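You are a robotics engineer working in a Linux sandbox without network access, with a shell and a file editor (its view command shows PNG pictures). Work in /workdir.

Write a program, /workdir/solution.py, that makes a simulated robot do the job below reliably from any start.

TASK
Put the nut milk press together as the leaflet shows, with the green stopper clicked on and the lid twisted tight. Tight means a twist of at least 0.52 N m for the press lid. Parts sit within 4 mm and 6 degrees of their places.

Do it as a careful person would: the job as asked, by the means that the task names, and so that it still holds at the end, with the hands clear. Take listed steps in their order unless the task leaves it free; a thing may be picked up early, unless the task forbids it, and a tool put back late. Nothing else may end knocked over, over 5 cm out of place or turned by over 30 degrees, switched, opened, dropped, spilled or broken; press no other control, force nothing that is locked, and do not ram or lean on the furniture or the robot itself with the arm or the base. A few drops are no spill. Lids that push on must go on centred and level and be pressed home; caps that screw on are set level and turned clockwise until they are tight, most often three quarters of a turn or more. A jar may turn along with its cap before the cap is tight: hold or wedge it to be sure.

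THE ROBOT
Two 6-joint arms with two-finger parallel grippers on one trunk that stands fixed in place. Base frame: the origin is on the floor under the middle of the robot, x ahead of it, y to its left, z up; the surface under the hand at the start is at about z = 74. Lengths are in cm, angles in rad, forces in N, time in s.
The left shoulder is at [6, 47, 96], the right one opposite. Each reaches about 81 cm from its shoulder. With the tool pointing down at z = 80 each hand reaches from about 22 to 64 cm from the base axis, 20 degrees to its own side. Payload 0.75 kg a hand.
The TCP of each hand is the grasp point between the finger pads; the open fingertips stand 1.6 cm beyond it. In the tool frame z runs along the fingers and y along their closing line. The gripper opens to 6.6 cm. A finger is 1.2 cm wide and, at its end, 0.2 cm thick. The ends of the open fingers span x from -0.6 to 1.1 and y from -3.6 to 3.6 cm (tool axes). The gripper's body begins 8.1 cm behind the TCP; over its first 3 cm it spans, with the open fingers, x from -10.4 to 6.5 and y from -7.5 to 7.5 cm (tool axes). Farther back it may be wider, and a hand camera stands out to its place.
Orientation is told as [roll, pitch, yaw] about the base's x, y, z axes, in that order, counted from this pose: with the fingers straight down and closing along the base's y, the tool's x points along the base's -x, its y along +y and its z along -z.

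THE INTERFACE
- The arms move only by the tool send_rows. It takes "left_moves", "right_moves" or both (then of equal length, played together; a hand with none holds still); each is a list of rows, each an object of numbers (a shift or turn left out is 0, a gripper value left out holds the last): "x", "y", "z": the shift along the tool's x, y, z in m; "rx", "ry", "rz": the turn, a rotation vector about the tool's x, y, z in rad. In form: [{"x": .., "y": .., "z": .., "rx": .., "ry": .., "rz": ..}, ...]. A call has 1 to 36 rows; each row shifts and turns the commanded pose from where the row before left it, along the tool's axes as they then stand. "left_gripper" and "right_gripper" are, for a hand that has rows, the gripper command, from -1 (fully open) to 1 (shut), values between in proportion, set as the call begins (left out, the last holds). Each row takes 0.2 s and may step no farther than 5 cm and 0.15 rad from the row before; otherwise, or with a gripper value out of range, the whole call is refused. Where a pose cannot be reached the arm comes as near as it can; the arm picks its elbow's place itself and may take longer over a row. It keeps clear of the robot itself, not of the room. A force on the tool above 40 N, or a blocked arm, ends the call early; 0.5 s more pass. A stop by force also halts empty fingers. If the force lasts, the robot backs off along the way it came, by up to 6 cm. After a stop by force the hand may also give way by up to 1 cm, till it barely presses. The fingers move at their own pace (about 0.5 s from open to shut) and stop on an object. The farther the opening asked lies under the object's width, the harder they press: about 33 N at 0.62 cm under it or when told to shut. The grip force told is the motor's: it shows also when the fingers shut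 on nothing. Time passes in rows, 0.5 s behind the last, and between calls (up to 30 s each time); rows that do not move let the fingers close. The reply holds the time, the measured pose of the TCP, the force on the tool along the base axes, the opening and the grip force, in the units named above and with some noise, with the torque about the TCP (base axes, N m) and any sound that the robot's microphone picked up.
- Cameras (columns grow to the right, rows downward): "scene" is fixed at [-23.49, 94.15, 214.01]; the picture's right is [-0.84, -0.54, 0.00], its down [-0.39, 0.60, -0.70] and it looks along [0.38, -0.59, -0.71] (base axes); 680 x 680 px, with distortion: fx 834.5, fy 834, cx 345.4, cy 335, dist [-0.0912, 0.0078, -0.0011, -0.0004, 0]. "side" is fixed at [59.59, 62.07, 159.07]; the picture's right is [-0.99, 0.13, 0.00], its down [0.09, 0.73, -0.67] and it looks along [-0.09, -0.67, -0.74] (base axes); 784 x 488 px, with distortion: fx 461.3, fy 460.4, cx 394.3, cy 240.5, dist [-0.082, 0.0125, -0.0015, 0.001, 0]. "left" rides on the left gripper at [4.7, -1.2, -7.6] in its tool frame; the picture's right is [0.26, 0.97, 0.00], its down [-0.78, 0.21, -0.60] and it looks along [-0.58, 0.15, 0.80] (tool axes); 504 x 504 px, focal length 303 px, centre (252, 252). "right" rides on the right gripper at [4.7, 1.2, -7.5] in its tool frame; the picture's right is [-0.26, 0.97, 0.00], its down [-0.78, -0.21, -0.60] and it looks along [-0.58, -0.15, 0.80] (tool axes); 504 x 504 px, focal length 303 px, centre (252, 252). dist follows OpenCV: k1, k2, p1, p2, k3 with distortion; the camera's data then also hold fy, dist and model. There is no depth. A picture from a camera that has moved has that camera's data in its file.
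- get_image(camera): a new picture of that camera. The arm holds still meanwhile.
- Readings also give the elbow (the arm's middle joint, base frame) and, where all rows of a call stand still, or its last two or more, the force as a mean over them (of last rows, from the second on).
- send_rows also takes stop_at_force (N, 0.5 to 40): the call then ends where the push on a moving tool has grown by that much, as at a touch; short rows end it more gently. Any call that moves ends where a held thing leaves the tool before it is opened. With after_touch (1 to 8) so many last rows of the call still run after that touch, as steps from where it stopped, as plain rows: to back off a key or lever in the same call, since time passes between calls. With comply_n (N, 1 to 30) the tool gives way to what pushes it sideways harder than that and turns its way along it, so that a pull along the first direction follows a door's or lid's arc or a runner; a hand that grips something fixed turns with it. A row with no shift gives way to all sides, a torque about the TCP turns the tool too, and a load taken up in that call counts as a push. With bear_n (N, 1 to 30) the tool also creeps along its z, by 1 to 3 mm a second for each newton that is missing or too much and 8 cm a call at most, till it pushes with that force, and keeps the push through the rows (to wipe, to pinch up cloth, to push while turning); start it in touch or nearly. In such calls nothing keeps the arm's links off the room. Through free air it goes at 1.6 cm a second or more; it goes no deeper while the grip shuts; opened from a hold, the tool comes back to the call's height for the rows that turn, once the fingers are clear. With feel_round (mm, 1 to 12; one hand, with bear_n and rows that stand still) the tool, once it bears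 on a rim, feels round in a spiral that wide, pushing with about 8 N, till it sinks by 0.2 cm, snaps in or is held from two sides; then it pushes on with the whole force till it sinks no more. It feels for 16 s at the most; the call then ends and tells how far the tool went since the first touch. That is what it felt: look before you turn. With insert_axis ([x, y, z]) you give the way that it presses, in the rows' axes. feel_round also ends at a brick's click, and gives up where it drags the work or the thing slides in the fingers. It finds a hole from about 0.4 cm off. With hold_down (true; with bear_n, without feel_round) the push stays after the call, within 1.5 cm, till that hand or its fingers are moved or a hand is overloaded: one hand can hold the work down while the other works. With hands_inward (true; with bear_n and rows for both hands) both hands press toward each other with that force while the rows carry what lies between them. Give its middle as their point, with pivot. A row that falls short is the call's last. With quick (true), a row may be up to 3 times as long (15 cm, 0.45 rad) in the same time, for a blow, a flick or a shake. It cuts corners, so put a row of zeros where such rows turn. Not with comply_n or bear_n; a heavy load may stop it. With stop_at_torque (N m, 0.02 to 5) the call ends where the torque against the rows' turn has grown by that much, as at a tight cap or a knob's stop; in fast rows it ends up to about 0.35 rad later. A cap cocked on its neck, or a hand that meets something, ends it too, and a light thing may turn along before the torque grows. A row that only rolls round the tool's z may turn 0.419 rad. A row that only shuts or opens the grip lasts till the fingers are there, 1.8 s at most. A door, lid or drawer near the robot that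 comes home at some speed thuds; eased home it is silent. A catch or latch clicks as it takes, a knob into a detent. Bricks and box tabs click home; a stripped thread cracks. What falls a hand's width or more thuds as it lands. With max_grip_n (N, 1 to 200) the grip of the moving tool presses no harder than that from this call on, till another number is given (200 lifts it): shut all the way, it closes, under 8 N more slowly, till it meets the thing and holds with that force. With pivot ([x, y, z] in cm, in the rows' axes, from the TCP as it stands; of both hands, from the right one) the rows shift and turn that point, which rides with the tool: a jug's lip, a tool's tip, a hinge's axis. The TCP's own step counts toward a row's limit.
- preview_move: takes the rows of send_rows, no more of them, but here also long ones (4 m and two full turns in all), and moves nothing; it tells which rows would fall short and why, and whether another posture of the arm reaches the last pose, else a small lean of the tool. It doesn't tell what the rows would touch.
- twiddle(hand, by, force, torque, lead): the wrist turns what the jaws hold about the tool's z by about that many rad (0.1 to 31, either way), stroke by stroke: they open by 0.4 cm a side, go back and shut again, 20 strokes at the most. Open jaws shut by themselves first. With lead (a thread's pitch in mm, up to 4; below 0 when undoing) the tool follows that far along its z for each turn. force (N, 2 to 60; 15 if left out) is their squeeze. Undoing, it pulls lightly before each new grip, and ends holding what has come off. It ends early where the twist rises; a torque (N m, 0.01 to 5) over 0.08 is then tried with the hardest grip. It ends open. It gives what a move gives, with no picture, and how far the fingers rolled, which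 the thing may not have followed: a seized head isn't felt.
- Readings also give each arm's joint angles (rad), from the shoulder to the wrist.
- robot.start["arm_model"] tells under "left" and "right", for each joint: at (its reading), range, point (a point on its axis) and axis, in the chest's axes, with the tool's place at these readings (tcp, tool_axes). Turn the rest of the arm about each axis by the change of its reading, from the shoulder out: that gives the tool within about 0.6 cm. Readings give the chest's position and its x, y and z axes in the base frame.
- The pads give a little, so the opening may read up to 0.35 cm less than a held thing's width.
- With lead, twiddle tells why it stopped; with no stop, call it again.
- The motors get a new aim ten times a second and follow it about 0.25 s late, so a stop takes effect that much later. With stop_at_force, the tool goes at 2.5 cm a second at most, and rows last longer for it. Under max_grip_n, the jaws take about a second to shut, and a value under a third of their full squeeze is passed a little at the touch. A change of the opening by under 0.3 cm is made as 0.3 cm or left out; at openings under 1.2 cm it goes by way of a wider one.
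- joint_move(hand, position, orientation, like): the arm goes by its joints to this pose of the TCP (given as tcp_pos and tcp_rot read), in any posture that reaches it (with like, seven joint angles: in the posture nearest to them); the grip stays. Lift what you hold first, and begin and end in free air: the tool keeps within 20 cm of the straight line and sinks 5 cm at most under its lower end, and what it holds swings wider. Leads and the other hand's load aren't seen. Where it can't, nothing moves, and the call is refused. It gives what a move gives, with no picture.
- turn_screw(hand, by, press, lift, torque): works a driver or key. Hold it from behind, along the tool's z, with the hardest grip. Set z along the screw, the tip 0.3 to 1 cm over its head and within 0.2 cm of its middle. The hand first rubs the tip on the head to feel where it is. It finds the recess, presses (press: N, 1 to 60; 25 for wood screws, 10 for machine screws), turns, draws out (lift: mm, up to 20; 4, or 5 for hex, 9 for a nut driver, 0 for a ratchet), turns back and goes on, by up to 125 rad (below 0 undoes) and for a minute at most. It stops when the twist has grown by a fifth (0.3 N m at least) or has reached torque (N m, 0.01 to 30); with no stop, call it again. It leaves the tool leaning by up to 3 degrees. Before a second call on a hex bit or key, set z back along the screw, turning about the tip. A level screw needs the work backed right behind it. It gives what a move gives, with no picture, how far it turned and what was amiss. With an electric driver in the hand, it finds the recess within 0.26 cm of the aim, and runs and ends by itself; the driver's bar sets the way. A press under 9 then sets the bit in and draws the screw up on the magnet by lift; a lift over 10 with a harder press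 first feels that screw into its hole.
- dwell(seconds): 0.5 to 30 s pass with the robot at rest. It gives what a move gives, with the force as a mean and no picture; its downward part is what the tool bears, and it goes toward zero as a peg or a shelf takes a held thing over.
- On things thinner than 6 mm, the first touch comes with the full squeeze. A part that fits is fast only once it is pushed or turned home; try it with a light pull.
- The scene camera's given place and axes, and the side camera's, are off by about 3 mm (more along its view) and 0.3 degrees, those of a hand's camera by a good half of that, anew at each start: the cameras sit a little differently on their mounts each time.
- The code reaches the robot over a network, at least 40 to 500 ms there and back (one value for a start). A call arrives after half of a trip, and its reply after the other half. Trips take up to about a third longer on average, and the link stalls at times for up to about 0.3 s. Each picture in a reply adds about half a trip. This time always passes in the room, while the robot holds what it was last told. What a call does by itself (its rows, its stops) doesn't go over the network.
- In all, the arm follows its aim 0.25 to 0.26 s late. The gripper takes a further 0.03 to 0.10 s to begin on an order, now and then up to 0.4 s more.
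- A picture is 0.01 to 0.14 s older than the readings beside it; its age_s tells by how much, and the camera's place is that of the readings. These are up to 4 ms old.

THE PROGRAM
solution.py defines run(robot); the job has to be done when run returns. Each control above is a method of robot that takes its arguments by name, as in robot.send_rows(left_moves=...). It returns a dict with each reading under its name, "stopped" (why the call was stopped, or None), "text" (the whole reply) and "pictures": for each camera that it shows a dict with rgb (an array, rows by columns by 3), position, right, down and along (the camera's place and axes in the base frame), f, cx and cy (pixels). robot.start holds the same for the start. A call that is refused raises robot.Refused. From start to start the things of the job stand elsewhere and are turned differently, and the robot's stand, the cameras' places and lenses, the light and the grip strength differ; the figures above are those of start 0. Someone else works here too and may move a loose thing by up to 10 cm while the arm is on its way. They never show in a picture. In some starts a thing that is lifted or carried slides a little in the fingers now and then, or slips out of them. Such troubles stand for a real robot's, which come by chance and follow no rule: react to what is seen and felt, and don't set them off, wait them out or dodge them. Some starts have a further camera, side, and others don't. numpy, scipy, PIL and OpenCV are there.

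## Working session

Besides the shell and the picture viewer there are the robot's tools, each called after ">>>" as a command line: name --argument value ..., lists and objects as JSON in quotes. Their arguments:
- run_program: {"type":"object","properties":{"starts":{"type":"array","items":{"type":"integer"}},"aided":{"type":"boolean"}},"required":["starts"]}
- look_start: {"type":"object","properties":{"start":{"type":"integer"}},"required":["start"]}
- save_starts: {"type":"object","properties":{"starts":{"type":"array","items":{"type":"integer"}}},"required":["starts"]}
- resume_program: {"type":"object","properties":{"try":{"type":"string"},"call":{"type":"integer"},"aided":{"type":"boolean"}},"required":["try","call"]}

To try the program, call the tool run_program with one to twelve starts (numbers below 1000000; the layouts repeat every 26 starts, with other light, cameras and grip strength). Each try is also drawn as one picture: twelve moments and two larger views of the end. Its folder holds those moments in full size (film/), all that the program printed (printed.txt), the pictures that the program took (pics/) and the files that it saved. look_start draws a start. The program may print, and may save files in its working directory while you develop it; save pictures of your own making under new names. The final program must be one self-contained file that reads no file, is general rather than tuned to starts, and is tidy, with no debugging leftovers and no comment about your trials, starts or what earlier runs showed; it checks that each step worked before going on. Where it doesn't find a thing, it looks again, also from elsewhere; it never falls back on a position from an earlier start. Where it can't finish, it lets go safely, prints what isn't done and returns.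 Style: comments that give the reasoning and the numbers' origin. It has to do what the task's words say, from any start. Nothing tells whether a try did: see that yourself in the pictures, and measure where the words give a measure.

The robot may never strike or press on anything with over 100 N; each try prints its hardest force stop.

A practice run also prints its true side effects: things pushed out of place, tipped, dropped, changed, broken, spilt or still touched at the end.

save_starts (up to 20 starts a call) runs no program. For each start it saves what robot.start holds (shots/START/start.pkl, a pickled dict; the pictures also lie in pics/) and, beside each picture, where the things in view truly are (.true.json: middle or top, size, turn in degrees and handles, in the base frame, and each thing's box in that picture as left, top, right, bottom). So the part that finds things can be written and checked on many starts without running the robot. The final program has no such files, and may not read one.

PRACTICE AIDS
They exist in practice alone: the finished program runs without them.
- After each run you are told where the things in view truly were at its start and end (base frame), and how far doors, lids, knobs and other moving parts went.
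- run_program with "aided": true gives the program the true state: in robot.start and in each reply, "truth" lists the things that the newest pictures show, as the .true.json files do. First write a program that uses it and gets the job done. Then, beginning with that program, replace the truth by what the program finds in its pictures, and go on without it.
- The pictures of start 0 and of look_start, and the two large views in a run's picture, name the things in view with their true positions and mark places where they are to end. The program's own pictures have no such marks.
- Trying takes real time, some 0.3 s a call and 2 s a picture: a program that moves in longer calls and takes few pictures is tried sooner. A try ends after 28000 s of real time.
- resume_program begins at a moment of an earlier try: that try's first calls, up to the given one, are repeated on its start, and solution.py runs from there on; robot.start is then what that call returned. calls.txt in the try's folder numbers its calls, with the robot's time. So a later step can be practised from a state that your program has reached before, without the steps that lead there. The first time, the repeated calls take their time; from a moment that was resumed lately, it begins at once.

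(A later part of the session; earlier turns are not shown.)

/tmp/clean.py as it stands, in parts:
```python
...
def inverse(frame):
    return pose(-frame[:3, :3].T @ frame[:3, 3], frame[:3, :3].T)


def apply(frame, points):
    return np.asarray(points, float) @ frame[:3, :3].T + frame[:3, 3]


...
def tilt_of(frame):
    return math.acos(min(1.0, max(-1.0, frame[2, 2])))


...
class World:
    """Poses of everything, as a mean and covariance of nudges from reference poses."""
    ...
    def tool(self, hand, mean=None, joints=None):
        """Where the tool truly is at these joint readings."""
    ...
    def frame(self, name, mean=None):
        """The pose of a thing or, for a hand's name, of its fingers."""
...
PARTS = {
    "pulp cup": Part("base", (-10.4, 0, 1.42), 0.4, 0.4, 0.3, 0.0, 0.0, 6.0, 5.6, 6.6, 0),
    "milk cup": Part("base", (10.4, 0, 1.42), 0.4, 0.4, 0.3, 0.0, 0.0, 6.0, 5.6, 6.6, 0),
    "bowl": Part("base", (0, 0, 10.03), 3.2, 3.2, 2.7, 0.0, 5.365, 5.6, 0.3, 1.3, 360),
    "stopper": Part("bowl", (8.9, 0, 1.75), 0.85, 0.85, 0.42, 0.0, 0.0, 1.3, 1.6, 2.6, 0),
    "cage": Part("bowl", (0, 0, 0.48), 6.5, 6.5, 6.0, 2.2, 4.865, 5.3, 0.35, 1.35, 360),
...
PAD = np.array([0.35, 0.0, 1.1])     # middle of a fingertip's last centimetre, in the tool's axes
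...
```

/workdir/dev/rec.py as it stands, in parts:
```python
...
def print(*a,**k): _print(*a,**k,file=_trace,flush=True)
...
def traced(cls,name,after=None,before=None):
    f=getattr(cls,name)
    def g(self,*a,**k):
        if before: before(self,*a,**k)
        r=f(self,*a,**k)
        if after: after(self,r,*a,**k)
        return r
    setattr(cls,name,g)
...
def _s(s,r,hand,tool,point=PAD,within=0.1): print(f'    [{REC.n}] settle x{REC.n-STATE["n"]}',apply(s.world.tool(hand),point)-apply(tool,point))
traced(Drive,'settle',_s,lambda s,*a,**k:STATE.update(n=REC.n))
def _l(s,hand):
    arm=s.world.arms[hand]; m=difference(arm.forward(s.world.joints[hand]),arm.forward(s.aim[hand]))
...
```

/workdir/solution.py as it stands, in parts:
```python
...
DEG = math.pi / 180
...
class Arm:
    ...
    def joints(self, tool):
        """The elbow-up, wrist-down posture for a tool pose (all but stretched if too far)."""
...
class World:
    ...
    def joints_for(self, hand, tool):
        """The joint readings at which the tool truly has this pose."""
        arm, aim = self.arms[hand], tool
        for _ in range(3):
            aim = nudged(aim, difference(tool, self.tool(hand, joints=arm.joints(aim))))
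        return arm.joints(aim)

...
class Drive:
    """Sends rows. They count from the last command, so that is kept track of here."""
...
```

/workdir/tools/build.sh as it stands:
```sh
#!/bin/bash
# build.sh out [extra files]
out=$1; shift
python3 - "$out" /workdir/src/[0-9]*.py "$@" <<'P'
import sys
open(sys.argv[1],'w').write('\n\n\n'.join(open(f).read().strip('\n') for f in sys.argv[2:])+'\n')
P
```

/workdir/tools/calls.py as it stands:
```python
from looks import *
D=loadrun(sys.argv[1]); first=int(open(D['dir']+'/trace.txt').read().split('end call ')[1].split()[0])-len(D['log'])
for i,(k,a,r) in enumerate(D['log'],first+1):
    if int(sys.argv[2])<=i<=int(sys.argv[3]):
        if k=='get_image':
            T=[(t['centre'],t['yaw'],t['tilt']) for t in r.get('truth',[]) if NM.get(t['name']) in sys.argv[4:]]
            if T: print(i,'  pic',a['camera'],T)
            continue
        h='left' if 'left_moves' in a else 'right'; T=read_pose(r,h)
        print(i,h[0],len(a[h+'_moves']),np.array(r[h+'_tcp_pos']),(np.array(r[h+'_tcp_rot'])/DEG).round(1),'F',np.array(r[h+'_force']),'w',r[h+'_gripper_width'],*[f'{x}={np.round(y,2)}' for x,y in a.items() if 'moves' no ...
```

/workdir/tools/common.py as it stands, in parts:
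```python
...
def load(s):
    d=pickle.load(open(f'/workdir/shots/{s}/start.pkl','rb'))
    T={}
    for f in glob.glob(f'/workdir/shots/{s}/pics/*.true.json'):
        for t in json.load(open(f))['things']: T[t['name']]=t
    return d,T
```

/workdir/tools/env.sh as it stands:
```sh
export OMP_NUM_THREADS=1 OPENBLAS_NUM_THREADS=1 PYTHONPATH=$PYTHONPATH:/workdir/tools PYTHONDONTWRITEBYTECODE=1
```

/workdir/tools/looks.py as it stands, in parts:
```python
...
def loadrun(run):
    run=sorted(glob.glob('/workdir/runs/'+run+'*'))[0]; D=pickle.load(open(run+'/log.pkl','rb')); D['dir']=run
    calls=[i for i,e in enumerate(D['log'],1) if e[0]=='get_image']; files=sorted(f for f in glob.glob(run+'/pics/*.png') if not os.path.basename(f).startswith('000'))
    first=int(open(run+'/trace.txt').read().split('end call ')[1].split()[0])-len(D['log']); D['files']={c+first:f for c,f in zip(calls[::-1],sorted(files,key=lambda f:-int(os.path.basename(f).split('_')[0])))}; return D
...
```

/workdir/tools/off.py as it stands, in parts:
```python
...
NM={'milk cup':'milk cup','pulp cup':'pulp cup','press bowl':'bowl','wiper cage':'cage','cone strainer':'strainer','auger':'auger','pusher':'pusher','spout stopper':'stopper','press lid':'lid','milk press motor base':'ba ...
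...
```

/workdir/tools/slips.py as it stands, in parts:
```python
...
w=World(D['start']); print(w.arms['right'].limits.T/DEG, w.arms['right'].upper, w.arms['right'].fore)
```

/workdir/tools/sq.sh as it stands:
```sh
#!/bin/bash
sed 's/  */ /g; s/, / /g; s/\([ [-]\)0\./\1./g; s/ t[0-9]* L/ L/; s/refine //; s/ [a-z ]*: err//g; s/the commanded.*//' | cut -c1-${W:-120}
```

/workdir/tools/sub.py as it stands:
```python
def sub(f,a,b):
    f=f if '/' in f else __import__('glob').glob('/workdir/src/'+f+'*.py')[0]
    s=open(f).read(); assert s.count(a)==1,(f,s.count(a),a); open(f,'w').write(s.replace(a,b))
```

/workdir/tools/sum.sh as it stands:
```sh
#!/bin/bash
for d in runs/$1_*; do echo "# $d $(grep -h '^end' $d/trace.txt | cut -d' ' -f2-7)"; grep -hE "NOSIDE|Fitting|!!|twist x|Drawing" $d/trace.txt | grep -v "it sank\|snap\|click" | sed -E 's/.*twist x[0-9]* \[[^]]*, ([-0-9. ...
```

>>> run_program --starts '[63,112]'

```text
start 63: the program ran to its end; ended at 790 s after 477 calls; force stops 0; side effects: none; picture: runs/024_start63/film.png
truly, at the start (base frame, cm): milk cup middle [42.4, -29.9, 78.2], turned -94.0 degrees; pulp cup middle [43.6, 47.1, 78.2], turned -92.0 degrees; press bowl middle [62.3, 37.9, 77.9], turned -92.0 degrees; wiper cage middle [46.3, 36.5, 77.4], turned -92.0 degrees; cone strainer middle [62.5, -16.9, 77.6], turned -94.0 degrees; auger middle [62.4, -30.4, 78.1], turned -94.0 degrees; pusher middle [52.5, -29.7, 77.7], turned -94.0 degrees; spout stopper middle [53.5, 28.7, 75.5], turned -92.0 degrees; press lid middle [48.9, -16.9, 77.8], turned -94.0 degrees; milk press motor base middle [55.5, 8.0, 80.6], turned -90.0 degrees; milk press fittings tray middle [53.5, -22.2, 74.5], turned -94.0 degrees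; brown gift box lid flap middle [31.5, -53.9, 74.1], turned to 0.0 degrees (shut 90.0, open 0.0); milk press parts tray middle [53.9, 38.2, 74.5], turned -92.0 degrees
truly, at the end (base frame, cm): milk cup middle [55.5, -2.4, 79.2], turned -124.0 degrees; pulp cup middle [55.6, 18.5, 79.2], turned -152.0 degrees; press bowl middle [55.5, 8.1, 87.5], turned -91.0 degrees; wiper cage middle [55.5, 8.1, 87.5], turned -92.0 degrees; cone strainer middle [55.6, 8.1, 87.7], turned -111.0 degrees; auger middle [55.5, 8.0, 88.6], turned 29.0 degrees; pusher middle [55.4, 8.1, 96.2], turned -4.0 degrees; spout stopper middle [55.3, -0.8, 86.9], turned 176.0 degrees; press lid middle [55.5, 8.1, 93.3], turned -135.0 degrees; brown gift box lid flap middle [31.5, -53.9, 74.1], turned to 0.0 degrees (shut 90.0, open 0.0); milk press parts tray middle [53.9, 38.2, 74.5], turned -92.0 degrees; brown gift box lid middle [31.5, -63.5, 74.1], turned to 0.0 degrees (shut 90.0, open 0.0); milk press fittings tray middle [53.5, -22.2, 74.5], turned -94.0 degrees; brown gift box left lid wing middle [21.5, -63.2, 74.1], turned to 0.0 degrees (shut 90.0, open 0.0); brown gift box right lid wing middle [41.5, -63.2, 74.1], turned to 0.0 degrees (shut 90.0, open 0.0); milk press motor base middle [55.5, 8.0, 80.6], turned -90.0 degrees
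truly, parts that move: brown gift box lid flap turns from 90 (shut) to 0 (open) degrees: 0 at the start, 0 to 0 on the way, 0 at the end; brown gift box lid turns from 90 (shut) to 0 (open) degrees: 0 at the start, 0 to 0 on the way, 0 at the end; brown gift box left lid wing turns from 90 (shut) to 0 (open) degrees: 0 at the start, 0 to 0 on the way, 0 at the end; brown gift box right lid wing turns from 90 (shut) to 0 (open) degrees: 0 at the start, 0 to 0 on the way, 0 at the end
The press is assembled.

start 112: the program ran to its end; ended at 901 s after 456 calls; force stops 0; side effects: none; picture: runs/024_start112/film.png
truly, at the start (base frame, cm): milk cup middle [43.3, -45.4, 78.2], turned -92.0 degrees; pulp cup middle [42.8, 31.3, 78.2], turned -87.0 degrees; press bowl middle [62.2, 23.7, 77.9], turned -87.0 degrees; wiper cage middle [46.3, 21.0, 77.4], turned -87.0 degrees; cone strainer middle [62.8, -31.6, 77.6], turned -92.0 degrees; auger middle [63.3, -45.1, 78.1], turned -92.0 degrees; pusher middle [53.4, -44.8, 77.7], turned -92.0 degrees; spout stopper middle [54.1, 13.8, 75.5], turned -87.0 degrees; press lid middle [49.3, -32.1, 77.8], turned -92.0 degrees; milk press fittings tray middle [54.1, -37.3, 74.5], turned -92.0 degrees
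truly, at the end (base frame, cm): milk cup middle [55.6, -17.3, 79.2], turned -31.0 degrees; pulp cup middle [55.4, 3.4, 79.2], turned -149.0 degrees; press bowl middle [55.4, -7.0, 87.5], turned -90.0 degrees; wiper cage middle [55.2, -7.0, 87.5], turned -88.0 degrees; cone strainer middle [55.3, -7.0, 87.7], turned -11.0 degrees; auger middle [55.5, -7.0, 88.6], turned -30.0 degrees; pusher middle [53.4, -44.8, 77.7], turned -92.0 degrees; spout stopper middle [55.4, -15.9, 86.9], turned -135.0 degrees; press lid middle [55.4, -7.0, 93.6], turned -42.0 degrees; milk press fittings tray middle [54.2, -37.3, 74.5], turned -92.0 degrees; milk press parts tray middle [53.7, 23.3, 74.5], turned -87.0 degrees; brown gift box lid flap middle [31.5, -68.9, 74.1], turned to 0.0 degrees (shut 90.0, open 0.0); milk press motor base middle [55.5, -7.0, 80.6], turned -90.0 degrees
truly, parts that move: brown gift box lid flap turns from 90 (shut) to 0 (open) degrees: 0 at the start, 0 to 0 on the way, 0 at the end; brown gift box right lid wing turns from 90 (shut) to 0 (open) degrees: 0 at the start, 0 to 0 on the way, 0 at the end; brown gift box lid turns from 90 (shut) to 0 (open) degrees: 0 at the start, 0 to 0 on the way, 0 at the end
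Fitting the cage: the cage is not in the hand as it should be.
Fitting the strainer: the right hand does not get to where it is needed.
Fitting the lid: the right hand does not get to where it is needed.
Fitting the lid: the right hand does not get to where it is needed.
Fitting the lid: the right hand does not get to where it is needed.
Fitting the lid: the right hand does not get to where it is needed.
Fitting the lid: the right hand does not get to where it is needed.
Giving up: the lid could not be fitted.
Not in place: lid, pusher.
```

```bash
cd /workdir; cp solution.py dev/fallback_024.py; sed -n '345,400p' runs/024_start112/calls.txt | cut -c1-170
```

```text
345 676.4 s get_image
346 682.7 s send_rows
347 684.6 s send_rows
348 684.9 s get_image
349 685.4 s get_image
350 689.7 s send_rows
351 690.0 s get_image
352 690.5 s get_image
353 695.5 s send_rows
354 698.1 s send_rows
355 700.6 s send_rows
356 703.1 s send_rows
357 705.1 s send_rows
358 706.4 s send_rows
359 707.6 s send_rows
360 709.5 s send_rows
361 711.5 s send_rows
362 712.5 s send_rows
363 712.9 s get_image
364 713.4 s get_image
365 721.0 s send_rows
366 724.2 s send_rows
367 725.9 s send_rows
368 728.6 s send_rows
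369 729.7 s send_rows
370 730.7 s send_rows
371 732.3 s send_rows
372 733.4 s send_rows
373 735.2 s send_rows
374 736.3 s send_rows
375 738.1 s send_rows
376 739.1 s send_rows
377 743.1 s send_rows
378 744.7 s send_rows
379 745.0 s get_image
380 745.5 s get_image
381 753.5 s send_rows
382 754.9 s send_rows
383 756.7 s send_rows
384 759.3 s send_rows
385 760.3 s send_rows
386 761.4 s send_rows
387 763.1 s send_rows
388 764.1 s send_rows
389 766.3 s send_rows
390 767.4 s send_rows
391 769.2 s send_rows
392 770.3 s send_rows
393 773.8 s send_rows
394 774.1 s get_image
395 778.6 s send_rows
396 779.0 s get_image
397 781.6 s send_rows
398 783.6 s send_rows
399 784.0 s get_image
400 784.4 s get_image
```

View /workdir/runs/024_start112/film.png

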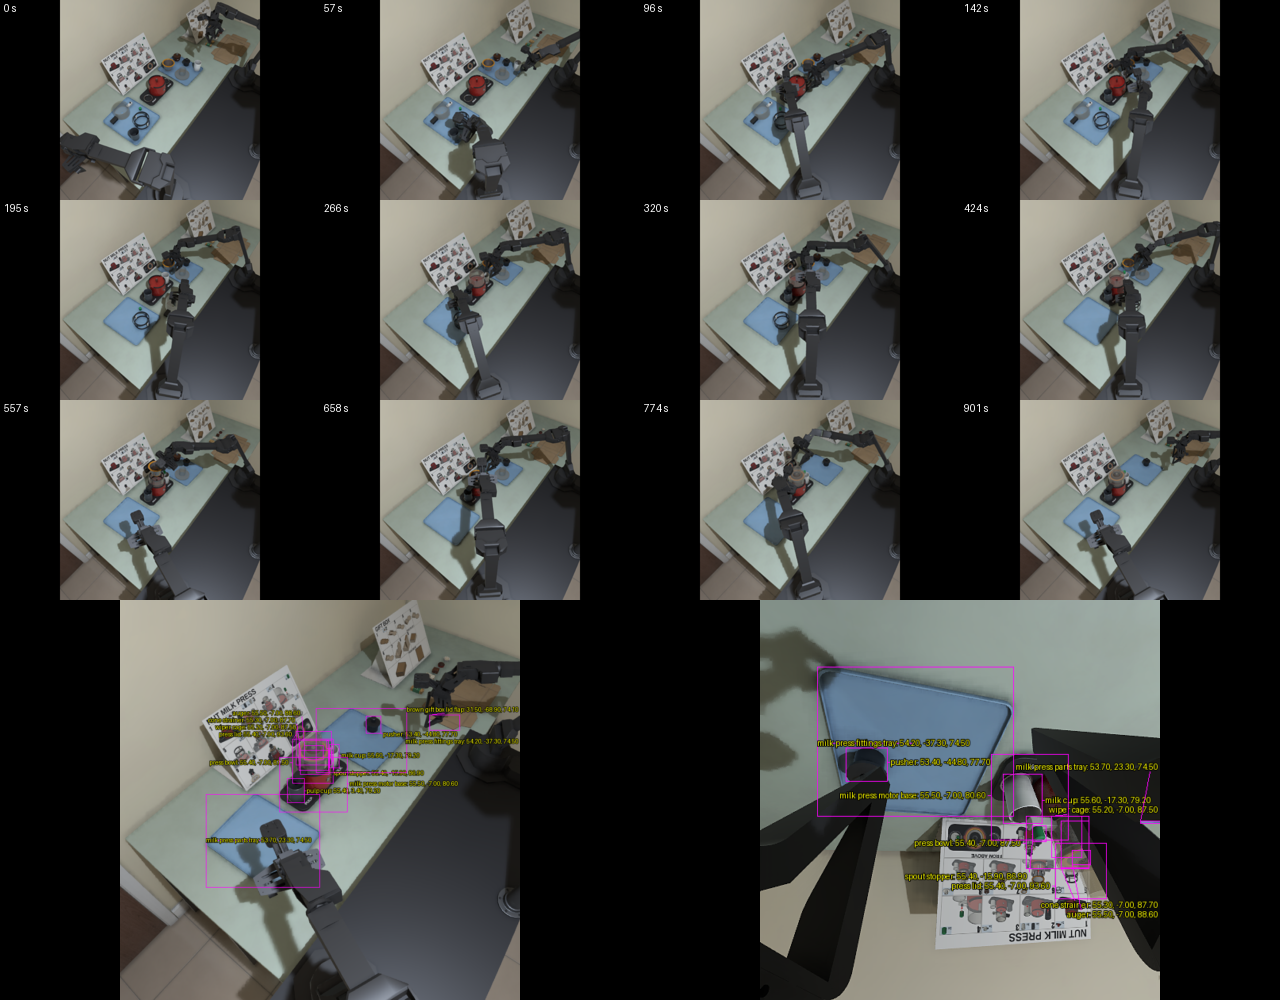

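```bash
cd /workdir; . tools/env.sh; python3 - <<'E'
from sub import sub
sub('dev/rec.py','''traced(Drive,'settle',_s,lambda s,*a,**k:STATE.update(n=REC.n))
''','''_st=Drive.settle
def _settle(s,hand,tool,*a,**k):
    STATE.update(n=REC.n)
    try: return _st(s,hand,tool,*a,**k)
    except Trouble: print('    STUCK want',s.world.joints_for(hand,tool)/DEG,'at',s.world.joints[hand]/DEG,'cmd',s.world.arms[hand].joints(s.command[hand])/DEG,s.reply[hand+'_force']); raise
    finally: _s(s,None,hand,tool,*a,**k)
Drive.settle=_settle
''')
E
echo '{}' > dev/cfg.json; tools/build.sh solution.py dev/rec.py; sed -i 's/NOSIDE|Fitting/NOSIDE|STUCK|MISS|Fitting/' tools/sum.sh
```

```text
(no output)
```

>>> run_program --starts '[112,113]' --aided true

```text
start 112: the program ran to its end; ended at 848 s after 433 calls; force stops 0; side effects: press lid is still touched; picture: runs/025_start112/film.png
truly, at the start (base frame, cm): milk cup middle [43.3, -45.4, 78.2], turned -92.0 degrees; pulp cup middle [42.8, 31.3, 78.2], turned -87.0 degrees; press bowl middle [62.2, 23.7, 77.9], turned -87.0 degrees; wiper cage middle [46.3, 21.0, 77.4], turned -87.0 degrees; cone strainer middle [62.8, -31.6, 77.6], turned -92.0 degrees; auger middle [63.3, -45.1, 78.1], turned -92.0 degrees; pusher middle [53.4, -44.8, 77.7], turned -92.0 degrees; spout stopper middle [54.1, 13.8, 75.5], turned -87.0 degrees; press lid middle [49.3, -32.1, 77.8], turned -92.0 degrees; milk press fittings tray middle [54.1, -37.3, 74.5], turned -92.0 degrees
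truly, at the end (base frame, cm): milk cup middle [55.6, -17.4, 79.2], turned -32.0 degrees; pulp cup middle [55.5, 3.3, 79.2], turned -148.0 degrees; press bowl middle [55.4, -7.0, 87.5], turned -90.0 degrees; wiper cage middle [55.3, -6.9, 87.5], turned -89.0 degrees; cone strainer middle [55.4, -6.9, 87.7], turned -42.0 degrees; auger middle [55.5, -7.0, 88.6], turned -34.0 degrees; pusher middle [53.4, -44.8, 77.7], turned -92.0 degrees; spout stopper middle [55.4, -15.9, 86.9], turned -133.0 degrees; press lid middle [55.4, -7.0, 93.5], turned -55.0 degrees; milk press motor base middle [55.5, -7.0, 80.6], turned -90.0 degrees; milk press leaflet middle [81.6, -8.9, 87.3], turned -91.0 degrees; milk press parts tray middle [53.7, 23.3, 74.5], turned -87.0 degrees; milk press fittings tray middle [54.1, -37.3, 74.5], turned -92.0 degrees
truly, parts that move: brown gift box lid flap turns from 90 (shut) to 0 (open) degrees: 0 at the start, 0 to 0 on the way, 0 at the end; brown gift box right lid wing turns from 90 (shut) to 0 (open) degrees: 0 at the start, 0 to 0 on the way, 0 at the end; brown gift box lid turns from 90 (shut) to 0 (open) degrees: 0 at the start, 0 to 0 on the way, 0 at the end
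<run_path>.Trouble: the lid could not be fitted

start 113: the program ran to its end; ended at 993 s after 443 calls; force stops 0; side effects: none; picture: runs/025_start113/film.png
truly, at the start (base frame, cm): milk cup middle [44.1, -44.7, 78.2], turned -79.0 degrees; pulp cup middle [40.9, 35.8, 78.2], turned -84.0 degrees; press bowl middle [60.7, 29.5, 77.9], turned -84.0 degrees; wiper cage middle [45.0, 25.7, 77.4], turned -84.0 degrees; cone strainer middle [60.0, -26.8, 77.6], turned -79.0 degrees; auger middle [63.6, -39.9, 78.1], turned -79.0 degrees; pusher middle [53.7, -41.8, 77.7], turned -79.0 degrees; spout stopper middle [53.3, 19.1, 75.5], turned -84.0 degrees; press lid middle [46.9, -30.4, 77.8], turned -79.0 degrees; milk press motor base middle [55.5, -2.0, 80.6], turned -90.0 degrees; milk press fittings tray middle [52.8, -34.3, 74.5], turned -79.0 degrees
truly, at the end (base frame, cm): milk cup middle [55.6, -12.4, 79.2], turned -3.0 degrees; pulp cup middle [55.5, 8.5, 79.2], turned -86.0 degrees; press bowl middle [55.4, -2.0, 87.5], turned -90.0 degrees; wiper cage middle [55.5, -1.8, 87.5], turned -91.0 degrees; cone strainer middle [54.5, -2.2, 92.4], turned -51.0 degrees; auger middle [63.6, -39.8, 78.1], turned -79.0 degrees; pusher middle [53.7, -41.8, 77.7], turned -79.0 degrees; spout stopper middle [55.4, -10.9, 86.9], turned -147.0 degrees; press lid middle [46.9, -30.4, 77.8], turned -79.0 degrees; milk press parts tray middle [52.3, 28.6, 74.5], turned -84.0 degrees; milk press motor base middle [55.5, -2.0, 80.6], turned -90.0 degrees; milk press fittings tray middle [52.8, -34.3, 74.5], turned -79.0 degrees
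truly, parts that move: brown gift box lid flap turns from 90 (shut) to 0 (open) degrees: 0 at the start, 0 to 0 on the way, 0 at the end; brown gift box lid turns from 90 (shut) to 0 (open) degrees: 0 at the start, 0 to 0 on the way, 0 at the end; brown gift box right lid wing turns from 90 (shut) to 0 (open) degrees: 0 at the start, 0 to 0 on the way, 0 at the end; brown gift box left lid wing turns from 90 (shut) to 0 (open) degrees: 0 at the start, 0 to 0 on the way, 0 at the end
<run_path>.Trouble: the strainer could not be fitted
```

```bash
cd /workdir; sed -n '/== cage/,/== auger/p' runs/025_start112/trace.txt | W=200 tools/sq.sh | head -60; echo ......; sed -n '/strokes/,$p' runs/025_start112/trace.txt | W=220 tools/sq.sh | head -14
```

```text
== cage call 197 t 381 cpu 69
 plan cage: left cost .4 lean 10 last False
 [201 L43] cage .70 [-.19 .24 -.01] tilt .1/0 yaw -87.1/-87.0 | 
 [204 L44] cage .74 [-.25 .28 -.01] tilt .1/0 yaw -87.7/-87.0 | 
 [205] settle x1 [ .04 -.01 -.12]
 [206] settle x1 [-.08 .02 -.08]
 [207] grip left .35 F 32.4
 [209 L45] cage .76 [-.22 .33 .03] tilt .2/0 yaw -88.5/-88.0 | 
 [211 L46] cage .63 [-.25 .18 .04] tilt .4/0 yaw -90.2/-90.0 | 
 [212] settle x1 [ .01 .14 -.04]
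 [213] lower [ .05 .09 -.04] [-2.0 2.8 4.1] h -10.56
 plan cage: right cost 1.8 lean 25 last True
 [222 L47] cage .77 [-.22 .33 -.01] tilt .0/0 yaw -89.5/-90.0 | 
 [225 L48] cage .69 [-.26 .33 -.01] tilt .1/0 yaw -89.6/-90.0 | 
 [229] settle x4 [ .05 -.01 -.09]
 [230] settle x1 [ .01 -.05 .14]
 [231] grip right .25 F 32.9
 [233 L49] cage .60 [-.14 .36 -.05] tilt 3.1/3 yaw -84.2/-84.0 | 
 [237 L50] cage .63 [-.17 .28 .03] tilt .1/0 yaw -91.0/-91.0 | [-.2 .27 .05] tilt .2/0 yaw -91.0/-91.0
 [238] settle x1 [ .03 .07 -.05]
 [240 L51] cage .67 [-.22 .25 -. ] tilt .2/0 yaw -91.0/-91.0 | [-.2 .27 .05] tilt .2/0 yaw -91.0/-91.0
 [243] settle x3 [-.04 -.02 .02]
 [244] lower [-.01 -.05 .21] [4.4 4.5 1.6] h 6.12
 [245] lower [-.08 -.01 -.15] [.2 .3 -.5] h 4.55
 [246] lower [ .03 .04 -.51] [1.2 .4 1.7] h 2.99
 [247] lower [ .03 -.03 .05] [-.1 -.3 2.1] h 2.25
 [253 L52] cage .59 [-.17 .21 .02] tilt .3/0 yaw -89.0/-89.0 | [-.19 .2 .05] tilt .2/0 yaw -90.5/-90.0
 SEAT cage True [ .12 .03 -.01] true [55.5 -6.9 87.5]
== strainer call 253 t 483 cpu 84
 plan strainer: right cost .8 lean 26 last True
 [257 L53] strainer .74 [ . -.04 .03] tilt .1/0 | 
 [260 L54] strainer .59 [ . -.07 .05] tilt .1/0 | 
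 [264] settle x4 [ .08 -.1 -.05]
 [265] settle x1 [ .07 -.04 .09]
 [266] grip right .71 F 33.0
 [268 L55] strainer .46 [-.02 -.1 .15] tilt 4.3/4 | 
 [273 L56] strainer .64 [-.26 .23 .07] tilt 1.2/1 | [-.21 .2 .05] tilt .2/0 yaw -90.5/-90.0
 [274] settle x1 [ .1 -.16 .06]
 [276 L57] strainer .64 [-.28 .17 .06] tilt .3/0 | [-.21 .21 .05] tilt .2/0 yaw -90.4/-90.0
 [277] settle x1 [-. -.06 -.04]
 [278] lower [ .02 .07 -.01] [1.2 -.3 .6] h 1.98
 [284 L58] strainer .79 [-.29 .28 .15] tilt .1/0 | [-.22 .26 .06] tilt .2/0 yaw -90.4/-90.0
 SEAT strainer True [.02 .03 .11] true [55.6 -7.0 87.7]
== auger call 284 t 543 cpu 92
......
 strokes right [45. 75. .]
 [353] settle x1 [.13 .01 .22]
 [354] MISS right [ .77 -.2 2.38]
 STUCK want [ 29.69 38.45 63.23 40.31 49.11 -64.61] at [ 29.05 37.06 62.44 41.57 48.49 -62.23] cmd [ 29.18 37.82 64.99 43.91 45.55 -65.82] [1.7 -2.3 17.0]
 [354] settle x1 [ .77 -.14 2.38]
Fitting the lid: the right hand does not get to where it is needed.
 [361] MISS right [-.7 .27 1.35]
 [364] MISS right [-.13 .24 -1.05]
 [366 L71] lid .60 [-.21 .2 -.01] tilt .2/0 | [-.21 .21 .06] tilt .3/0 yaw -90.2/-90.0
 SEAT lid True [ .01 -.02 .03] true [55.4 -7.0 93.6]
 strokes right [45. 75. .]
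 [371] settle x3 [-.04 .08 .22]
 [372] MISS right [.35 .5 3.11]
 STUCK want [ 29.67 38.16 63.83 40.47 48.89 -64.89] at [ 29.71 36.5 62.37 41.81 48.62 -61.45] cmd [ 29.8 37.45 66.02 44.97 44.69 -66.32] [2.3 .4 21.2]
```

```bash
cd /workdir; grep -n Fitting runs/025_start113/trace.txt; sed -n '/== strainer/,$p' runs/025_start113/trace.txt | W=200 tools/sq.sh | head -70
```

```text
148:Fitting the strainer: the strainer is not in the hand as it should be.
165:Fitting the strainer: the strainer is nowhere to be seen.
184:Fitting the strainer: the strainer is nowhere to be seen.
203:Fitting the strainer: the strainer is nowhere to be seen.
222:Fitting the strainer: the strainer is nowhere to be seen.
== strainer call 236 t 356 cpu 86
 plan strainer: right cost 1.4 lean 31 last True
 [240 L54] strainer .76 [ .02 -.05 . ] tilt .1/0 | 
 [243 L55] strainer .67 [ .02 -.06 . ] tilt .1/0 | 
 [244] settle x1 [ .13 -.04 .03]
 [245] settle x1 [ .09 -.14 -.07]
 [246] grip right .73 F 29.8
 [248 L56] strainer .44 [ .03 -.1 -.04] tilt 20.8/21 | 
Fitting the strainer: the strainer is not in the hand as it should be.
 [263 L57] strainer .06 [ 1.16 .24 -4.74] tilt .0/57 | [ .14 . -.02] tilt .2/0 yaw -90.5/-90.0
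 SEAT strainer False [.11 .04 . ] true [54.5 -2.2 92.4]
 [268] align right [.71 .48 .19 .02 .53 .9 .94 .79 .66]
 [268 L58] search strainer .00 [ 1.16 .24 -4.74] tilt .0/57 | 
 [272] align right [.29 .68 .65 .82 .8 ]
 [272 L59] search strainer .00 [ 1.16 .24 -4.74] tilt .0/57 | 
 [277] align left [.37 .73]
 [277 L60] search strainer .00 [ 1.16 .24 -4.74] tilt .0/57 | 
 [282] align right [.7 .35 .33 .04 .53 .9 .94 .78 .66]
 [282 L61] search strainer .00 [ 1.16 .24 -4.74] tilt .0/57 | 
 [286] align right [.66 .78 .9 .77]
 [286 L62] search strainer .00 [ 1.16 .24 -4.74] tilt .0/57 | 
 [291] align left [.48 .77 .06 .67 .61 .61]
 [291 L63] search strainer .00 [ 1.16 .24 -4.74] tilt .0/57 | 
 [296] align right [.73 .62 .48 .04 .49 .78 .67]
 [296 L64] search strainer .00 [ 1.16 .24 -4.74] tilt .0/57 | 
Fitting the strainer: the strainer is nowhere to be seen.
 [306] align left [.74]
 [308] align right [.63]
 [312 L65] strainer .02 [ 1.05 .22 -4.73] tilt .0/57 | [ .11 .05 -. ] tilt .2/0 yaw -90.0/-90.0
 SEAT strainer False [ .04 -.04 -.01] true [54.5 -2.2 92.4]
 [317] align right [.65 .39 .28 .02 .53 .9 .92 .77 .66]
 [317 L66] search strainer .00 [ 1.05 .22 -4.73] tilt .0/57 | 
 [321] align right [.33 .68 .66 .82 .84]
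 [321 L67] search strainer .00 [ 1.05 .22 -4.73] tilt .0/57 | 
 [326] align left [.37 .73]
 [326 L68] search strainer .00 [ 1.05 .22 -4.73] tilt .0/57 | 
 [331] align right [.65 .43 .33 .03 .54 .87 .91 .78 .69]
 [331 L69] search strainer .00 [ 1.05 .22 -4.73] tilt .0/57 | 
 [335] align right [.65 .79 .9 .83]
 [335 L70] search strainer .00 [ 1.05 .22 -4.73] tilt .0/57 | 
 [340] align left [.5 .7 . .67 .61 .7 ]
 [340 L71] search strainer .00 [ 1.05 .22 -4.73] tilt .0/57 | 
 [345] align right [.69 .67 .45 .04 .51 .76 .87]
 [345 L72] search strainer .00 [ 1.05 .22 -4.73] tilt .0/57 | 
Fitting the strainer: the strainer is nowhere to be seen.
 [355] align left [.71]
 [357] align right [.7]
 [361 L73] strainer .02 [ 1.04 .25 -4.72] tilt .0/57 | [.13 .05 .01] tilt .2/0 yaw -90.1/-90.0
 SEAT strainer False [-. . -.01] true [54.5 -2.2 92.4]
 [366] align right [.64 .36 .37 .03 .53 .9 .92 .78 .67]
 [366 L74] search strainer .00 [ 1.04 .25 -4.72] tilt .0/57 | 
 [370] align right [.29 .65 .66 .84 .83]
 [370 L75] search strainer .00 [ 1.04 .25 -4.72] tilt .0/57 | 
 [375] align left [.33 .71]
 [375 L76] search strainer .00 [ 1.04 .25 -4.72] tilt .0/57 | 
 [380] align right [.67 .44 .33 .03 .55 .9 .93 .76 .63]
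 [380 L77] search strainer .00 [ 1.04 .25 -4.72] tilt .0/57 | 
 [384] align right [.66 .83 .89 .83]
 [384 L78] search strainer .00 [ 1.04 .25 -4.72] tilt .0/57 | 
 [389] align left [.49 .68 . .7 .64 .71]
 [389 L79] search strainer .00 [ 1.04 .25 -4.72] tilt .0/57 | 
 [394] align right [.66 .62 .49 .08 .49 .73 .83]
 [394 L80] search strainer .00 [ 1.04 .25 -4.72] tilt .0/57 | 
Fitting the strainer: the strainer is nowhere to be seen.
 [404] align left [.74]
 [406] align right [.67]
 [410 L81] strainer .08 [ 1.06 .25 -4.71] tilt .0/57 | [.13 .05 .01] tilt .2/0 yaw -90.1/-90.0
 SEAT strainer False [ .02 . -. ] true [54.5 -2.2 92.4]
 [415] align right [.63 .37 .36 .02 .5 .9 .92 .78 .7 ]
 [415 L82] search strainer .00 [ 1.06 .25 -4.71] tilt .0/57 | 
```

```bash
cd /workdir; . tools/env.sh; python3 tools/calls.py 025_start113 244 263 strainer; cat tools/slips.py | head -30; RAW=1 COLS=3 python3 tools/looks.py 025_start113 56 57
```

```text
244 r 4 [ 57.69 -22.17  83.34] [-26.9 -18.4  40.4] F [ 0.7 -0.4  1.2] w 3.16
245 r 6 [ 57.65 -22.24  81.23] [-27.  -18.3  40.1] F [-0.2  0.   1.6] w 3.16
246 r 1 [ 57.64 -22.24  81.2 ] [-27.1 -18.1  40.4] F [-0.2  1.   2.5] w 0.73 right_gripper=1.0
247 r 3 [ 57.71 -22.21  84.37] [-27.1 -18.3  40.4] F [ 0.   0.1 -2.4] w 0.82
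248   pic right [([59.8, -25.8, 78.5], -76.0, 21)]
249 l 14 [28.53 36.55 99.63] [ -0.7 -19.3 -23.3] F [ 1.9 -0.1  0.3] w 6.6
250 r 26 [ 49.26  -0.93 100.87] [-48.4 -11.8 105.8] F [0.8 3.8 4.6] w 0.32
251 l 11 [ 49.39  15.35 103.13] [ -1.4 -39.8 -71.9] F [-2.4  1.4  0. ] w 6.6
252 l 1 [ 49.42  15.32 103.17] [ -1.3 -39.9 -72. ] F [-1.5 -0.6  0.2] w 6.6
253 l 1 [ 49.42  15.32 103.18] [ -1.3 -39.9 -72. ] F [-0.5  0.6 -0.4] w 6.6 left_gripper=-1.0
254 l 5 [ 49.42  15.33 107.29] [ -1.3 -39.9 -72.1] F [ 0.5 -0.6 -1.8] w 6.6
255 l 1 [ 49.43  15.32 107.38] [ -1.3 -39.9 -72.2] F [ 1.2 -0.1 -1.1] w 6.6 left_gripper=-1.0
256 r 2 [ 49.09  -0.85 100.69] [-48.3 -11.6 106. ] F [0.2 2.5 1.5] w 0.33
257 r 1 [ 49.37  -1.08 100.64] [-48.3 -12.  105.3] F [2.1 3.5 0.9] w 1.53 right_gripper=0.54
258 r 4 [ 49.7   -1.56 104.54] [-48.  -12.1 104.2] F [-0.7  0.4 -2.4] w 1.53
259 r 1 [ 49.7   -1.52 104.87] [-48.1 -12.5 104.4] F [ 2.7  2.9 -0.2] w 6.6 right_gripper=-1.0
260 l 5 [51.84  8.62 95.34] [ -1.4 -39.9 -72.1] F [-2.9  2.1  0.4] w 6.6
261 r 18 [49.88 -9.25 96.44] [ -1.8 -29.2  58.7] F [0.6 0.3 1.6] w 6.6
262   pic left [([54.5, -2.2, 92.4], -51.0, 57)]
263   pic right [([54.5, -2.2, 92.4], -51.0, 57)]
from looks import *
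for run in sorted(glob.glob('runs/%s*/log.pkl'%sys.argv[1])):
    D=pickle.load(open(run,'rb'))
    for i,(k,a,r) in enumerate(D['log']):
        if r.get('stopped') and 'left the tool' in r['stopped']:
            h='left' if 'left_moves' in a else 'right'; p=np.array(r[h+'_tcp_pos']); print(run.split('/')[1],i+1,p.round(0),end=' ')
            nxt=[e[2] for e in D['log'][i+3:i+9] if e[2].get('truth')]
            if nxt:
                t=min((t for t in nxt[-1]['truth'] if NM.get(t['name']) in PARTS),key=lambda t:norm(t['centre'][:2]-p[:2])); print(t['name'],t['centre'],t['tilt'],end='')
            print()
w=World(D['start']); print(w.arms['right'].limits.T/DEG, w.arms['right'].upper, w.arms['right'].fore)
```

View /tmp/o.png

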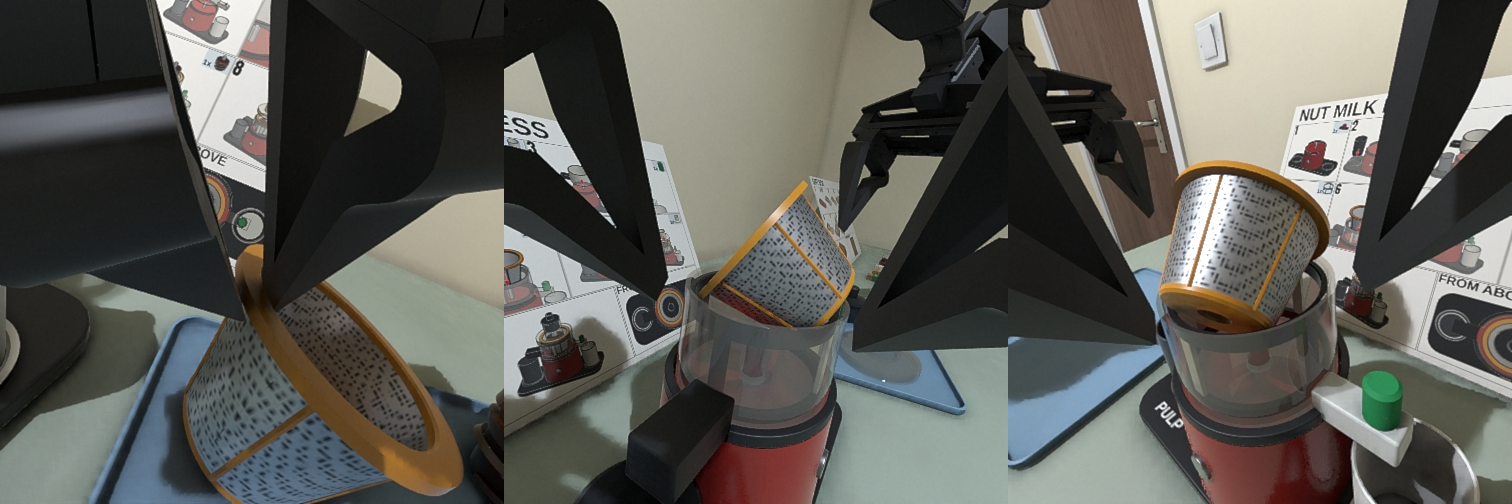

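```bash
cd /workdir; . tools/env.sh; python3 tools/slips.py 0; cat > tools/held.py <<'E'
from looks import *
# per part: true tilt and pad shift (in the part's axes) right after the lift, and at the last look in hand
res=collections.defaultdict(list)
for run in sorted(sum((glob.glob('runs/%s_*'%a) for a in sys.argv[1:]),[])):
    D=loadrun(run[5:]); w=World(D['start']); ref=None
    for L in D['looks']:
        n=L['name']; w.__dict__.update(L['before'])
        if n not in w.anchors or not w.anchors[n][0]: 
            if ref and ref[0]==n: ref=None
            continue
        h=w.anchors[n][0]
        if not ref or ref[0]!=n: ref=n,inverse(w.frame(n))@w.tool(h); res[n].append([])
        w.__dict__.update(L['after']); g=inverse(w.frame(n))@w.tool(h)
        res[n][-1].append((tilt_of(ref[1]@inverse(g))/DEG,(apply(g,PAD)-apply(ref[1],PAD))[2],w.openings[h]))
for n,r in res.items():
    print(n,len(r),'median tilt %.1f'%np.median([x[0][0] for x in r]),' '.join('%.0f/%.1f>%.0f/%.1f'%(*x[0][:2],*x[-1][:2]) for x in r if max(y[0] for y in x)>5 or max(abs(y[1]) for y in x)>.3))
E
python3 tools/held.py 019 021 025
```

```text
pulp cup 18 median tilt 0.3 
milk cup 18 median tilt 0.4 0/-0.2>7/-1.7
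bowl 22 median tilt 0.7 1/0.2>2/0.3 2/-0.0>7/0.3
stopper 34 median tilt 2.8 5/0.0>6/0.1 12/-0.0>1/-0.1 13/-0.1>0/-0.0
cage 20 median tilt 0.6 
strainer 23 median tilt 6.6 13/0.1>13/0.0 15/0.2>16/0.0 13/0.1>13/-0.0 16/0.0>17/-0.1 5/0.2>17/0.0 14/0.1>15/0.0 15/0.1>15/0.1 14/0.1>14/0.0 14/0.1>15/-0.1 10/0.2>16/0.1 6/0.0>6/0.0 24/0.7>24/0.7 6/0.1>6/0.1 5/0.1>5/0.0 5/0.0>6/0.0 7/0.0>7/0.0 21/0.9>21/0.9
auger 22 median tilt 0.5 0/0.2>0/0.3 1/-0.0>1/0.3
lid 26 median tilt 0.3 0/0.0>1/0.8 0/-0.0>0/1.2 3/-0.1>3/-0.3 0/0.1>1/1.3 0/-0.1>0/0.6
pusher 18 median tilt 0.3 1/-0.0>7/-0.2Traceback (most recent call last):
  File "/workdir/tools/slips.py", line 4, in <module>
    for i,(k,a,r) in enumerate(D['log']):
                               ~^^^^^^^
TypeError: list indices must be integers or slices, not str
```

```bash
cd /workdir; . tools/env.sh; python3 tools/slips.py '0[12][15789]' 2>&1 | head -30; for d in runs/019_* runs/021_* runs/025_*; do sed -n '/== strainer/,/== auger/p' $d/trace.txt | grep -E -A1 "plan|grip" | grep -E "plan|grip|refine" | sed -E 's/.*lean ([0-9]*) last.*/| L\1/; s/.*grip [a-z]* ([0-9.]*).*/w\1/; s/.*tilt [0-9.]*\/([0-9]*) .*/t\1/' | tr '\n' ' ' | sed 's/t0 w/w/g'; done; echo; grep -h "SEAT strainer" runs/019_*/trace.txt runs/021_*/trace.txt | awk '{print $NF}' | tr '\n' ' '
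```

```text
Traceback (most recent call last):
  File "/workdir/tools/slips.py", line 4, in <module>
    for i,(k,a,r) in enumerate(D['log']):
                               ~^^^^^^^
KeyError: 'log'
 plan strainer: right cost 0.8 heading 60 lean 15 side 1 last False w0.70 t14  plan strainer: left cost 0.7 heading -45 lean 10 side 1 last True w0.80 t16  plan strainer: right cost 2.0 heading 15 lean 30 side 1 last True w0.76 t13  plan strainer: right cost 0.7 heading 60 lean 10 side 1 last False w0.80 t16  plan strainer: left cost 1.0 heading -60 lean 20 side -1 last True w0.77 t7  plan strainer: right cost 3.6 heading 15 lean 40 side 1 last True w0.88 t14  plan strainer: right cost 0.6 heading 60 lean 10 side 1 last False w0.72 t15  plan strainer: left cost 1.1 heading -60 lean 20 side -1 last True w0.75 t14  plan strainer: right cost 1.1 heading 15 lean 20 side 1 last True w0.74 t15  plan strainer: right cost 2.0 heading 15 lean 30 side 1 last True w0.84 t11  plan strainer: right cost 1.1 heading 15 lean 20 side 1 last True w0.79 t16  plan strainer: right cost 1.1 heading 60 lean 20 side 1 last True w0.82 t18  plan strainer: right cost 1.1 heading 60 lean 20 side 1 last True t0  plan strainer: right cost 1.1 heading 60 lean 20 side 1 last True w0.76 t6 | L26 w0.66 t24 | L26 t15 w0.73 t19 | L38 w0.76 t5 | L38 w0.73 t3 | L31 w0.71 t6 | L38 w0.71 t4 | L38 w0.66 t1 | L31 w0.73 t7 | L26 w0.71 t4 | L31 w0.73 t21 
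87.7] 87.7] 87.7] 87.7] 87.7] 87.7] 87.7] 87.7] 87.7] 87.7] 87.7] 87.7] 87.7] 87.7] 87.7] 
```

```bash
cd /workdir; . tools/env.sh; cat > tools/slips.py <<'E'
from looks import *
for run in sorted(glob.glob('runs/%s*/log.pkl'%sys.argv[1])):
    D=pickle.load(open(run,'rb'))
    if not isinstance(D,dict) or 'log' not in D: continue
    grip={}
    for i,(k,a,r) in enumerate(D['log']):
        h='left' if 'left_moves' in a else 'right'
        if a.get(h+'_gripper')==1: grip[h]=i,np.array(r[h+'_tcp_pos'])
        if r.get('stopped') and 'left the tool' in r['stopped'] and h in grip:
            p=np.array(r[h+'_tcp_pos']); print(run.split('/')[1],i+1,'+%d'%(i-grip[h][0]),(p-grip[h][1]).round(0),end=' ')
            nxt=[e[2] for e in D['log'][i+3:i+16] if e[0]=='get_image' and e[2].get('truth')]
            if nxt:
                t=min((t for n in nxt for t in n['truth'] if NM.get(t['name']) in PARTS),key=lambda t:norm(t['centre'][:2]-p[:2])); print(t['name'],t['centre'],t['tilt'],end='')
            print()
E
python3 tools/slips.py 0; ls -d runs/*/log.pkl | wc -l
```

```text
015_start1 80 +3 [ 0. -0. 11.] press bowl [62.9, 44.9, 77.9] 0
016_start1 156 +21 [15. -3.  7.] milk cup [55.5, 2.7, 79.2] 0
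016_start1 218 +23 [-5. -4. -3.] milk cup [53.0, 1.1, 79.2] 0
016_start2 220 +4 [ 0. -0. 19.] cone strainer [63.1, -22.9, 78.4] 72
016_start3 155 +20 [16. -5. 11.] milk cup [55.7, -2.4, 79.2] 0
016_start3 220 +25 [-2. -2. -1.] milk cup [54.7, -2.9, 78.3] 84
016_start3 343 +22 [-1. -2. -1.] milk cup [54.2, -3.3, 78.4] 83
016_start3 405 +22 [-2. -2. -1.] milk cup [53.9, -3.3, 78.4] 83
019_start1 87 +1 [0. 0. 3.] press bowl [63.7, 43.8, 77.9] 0
019_start1 552 +5 [ 1.  3. -1.] 
019_start1 576 +5 [ 1.  3. -1.] 
019_start2 256 +3 [ 0. -0. 12.] auger [64.1, -40.2, 78.1] 0
019_start4 370 +6 [2. 3. 0.] 
019_start5 422 +5 [ 2.  4. -2.] 
019_start6 23 +3 [ 11. -27.   3.] pulp cup [55.5, 3.5, 79.2] 0
019_start6 488 +5 [-3.  3. -1.] 
021_start1 217 +8 [-26.  16.  -3.] cone strainer [47.6, -2.7, 77.9] 15
021_start9 317 +3 [ 0. -0.  8.] auger [63.9, -41.5, 78.1] 0
48
```

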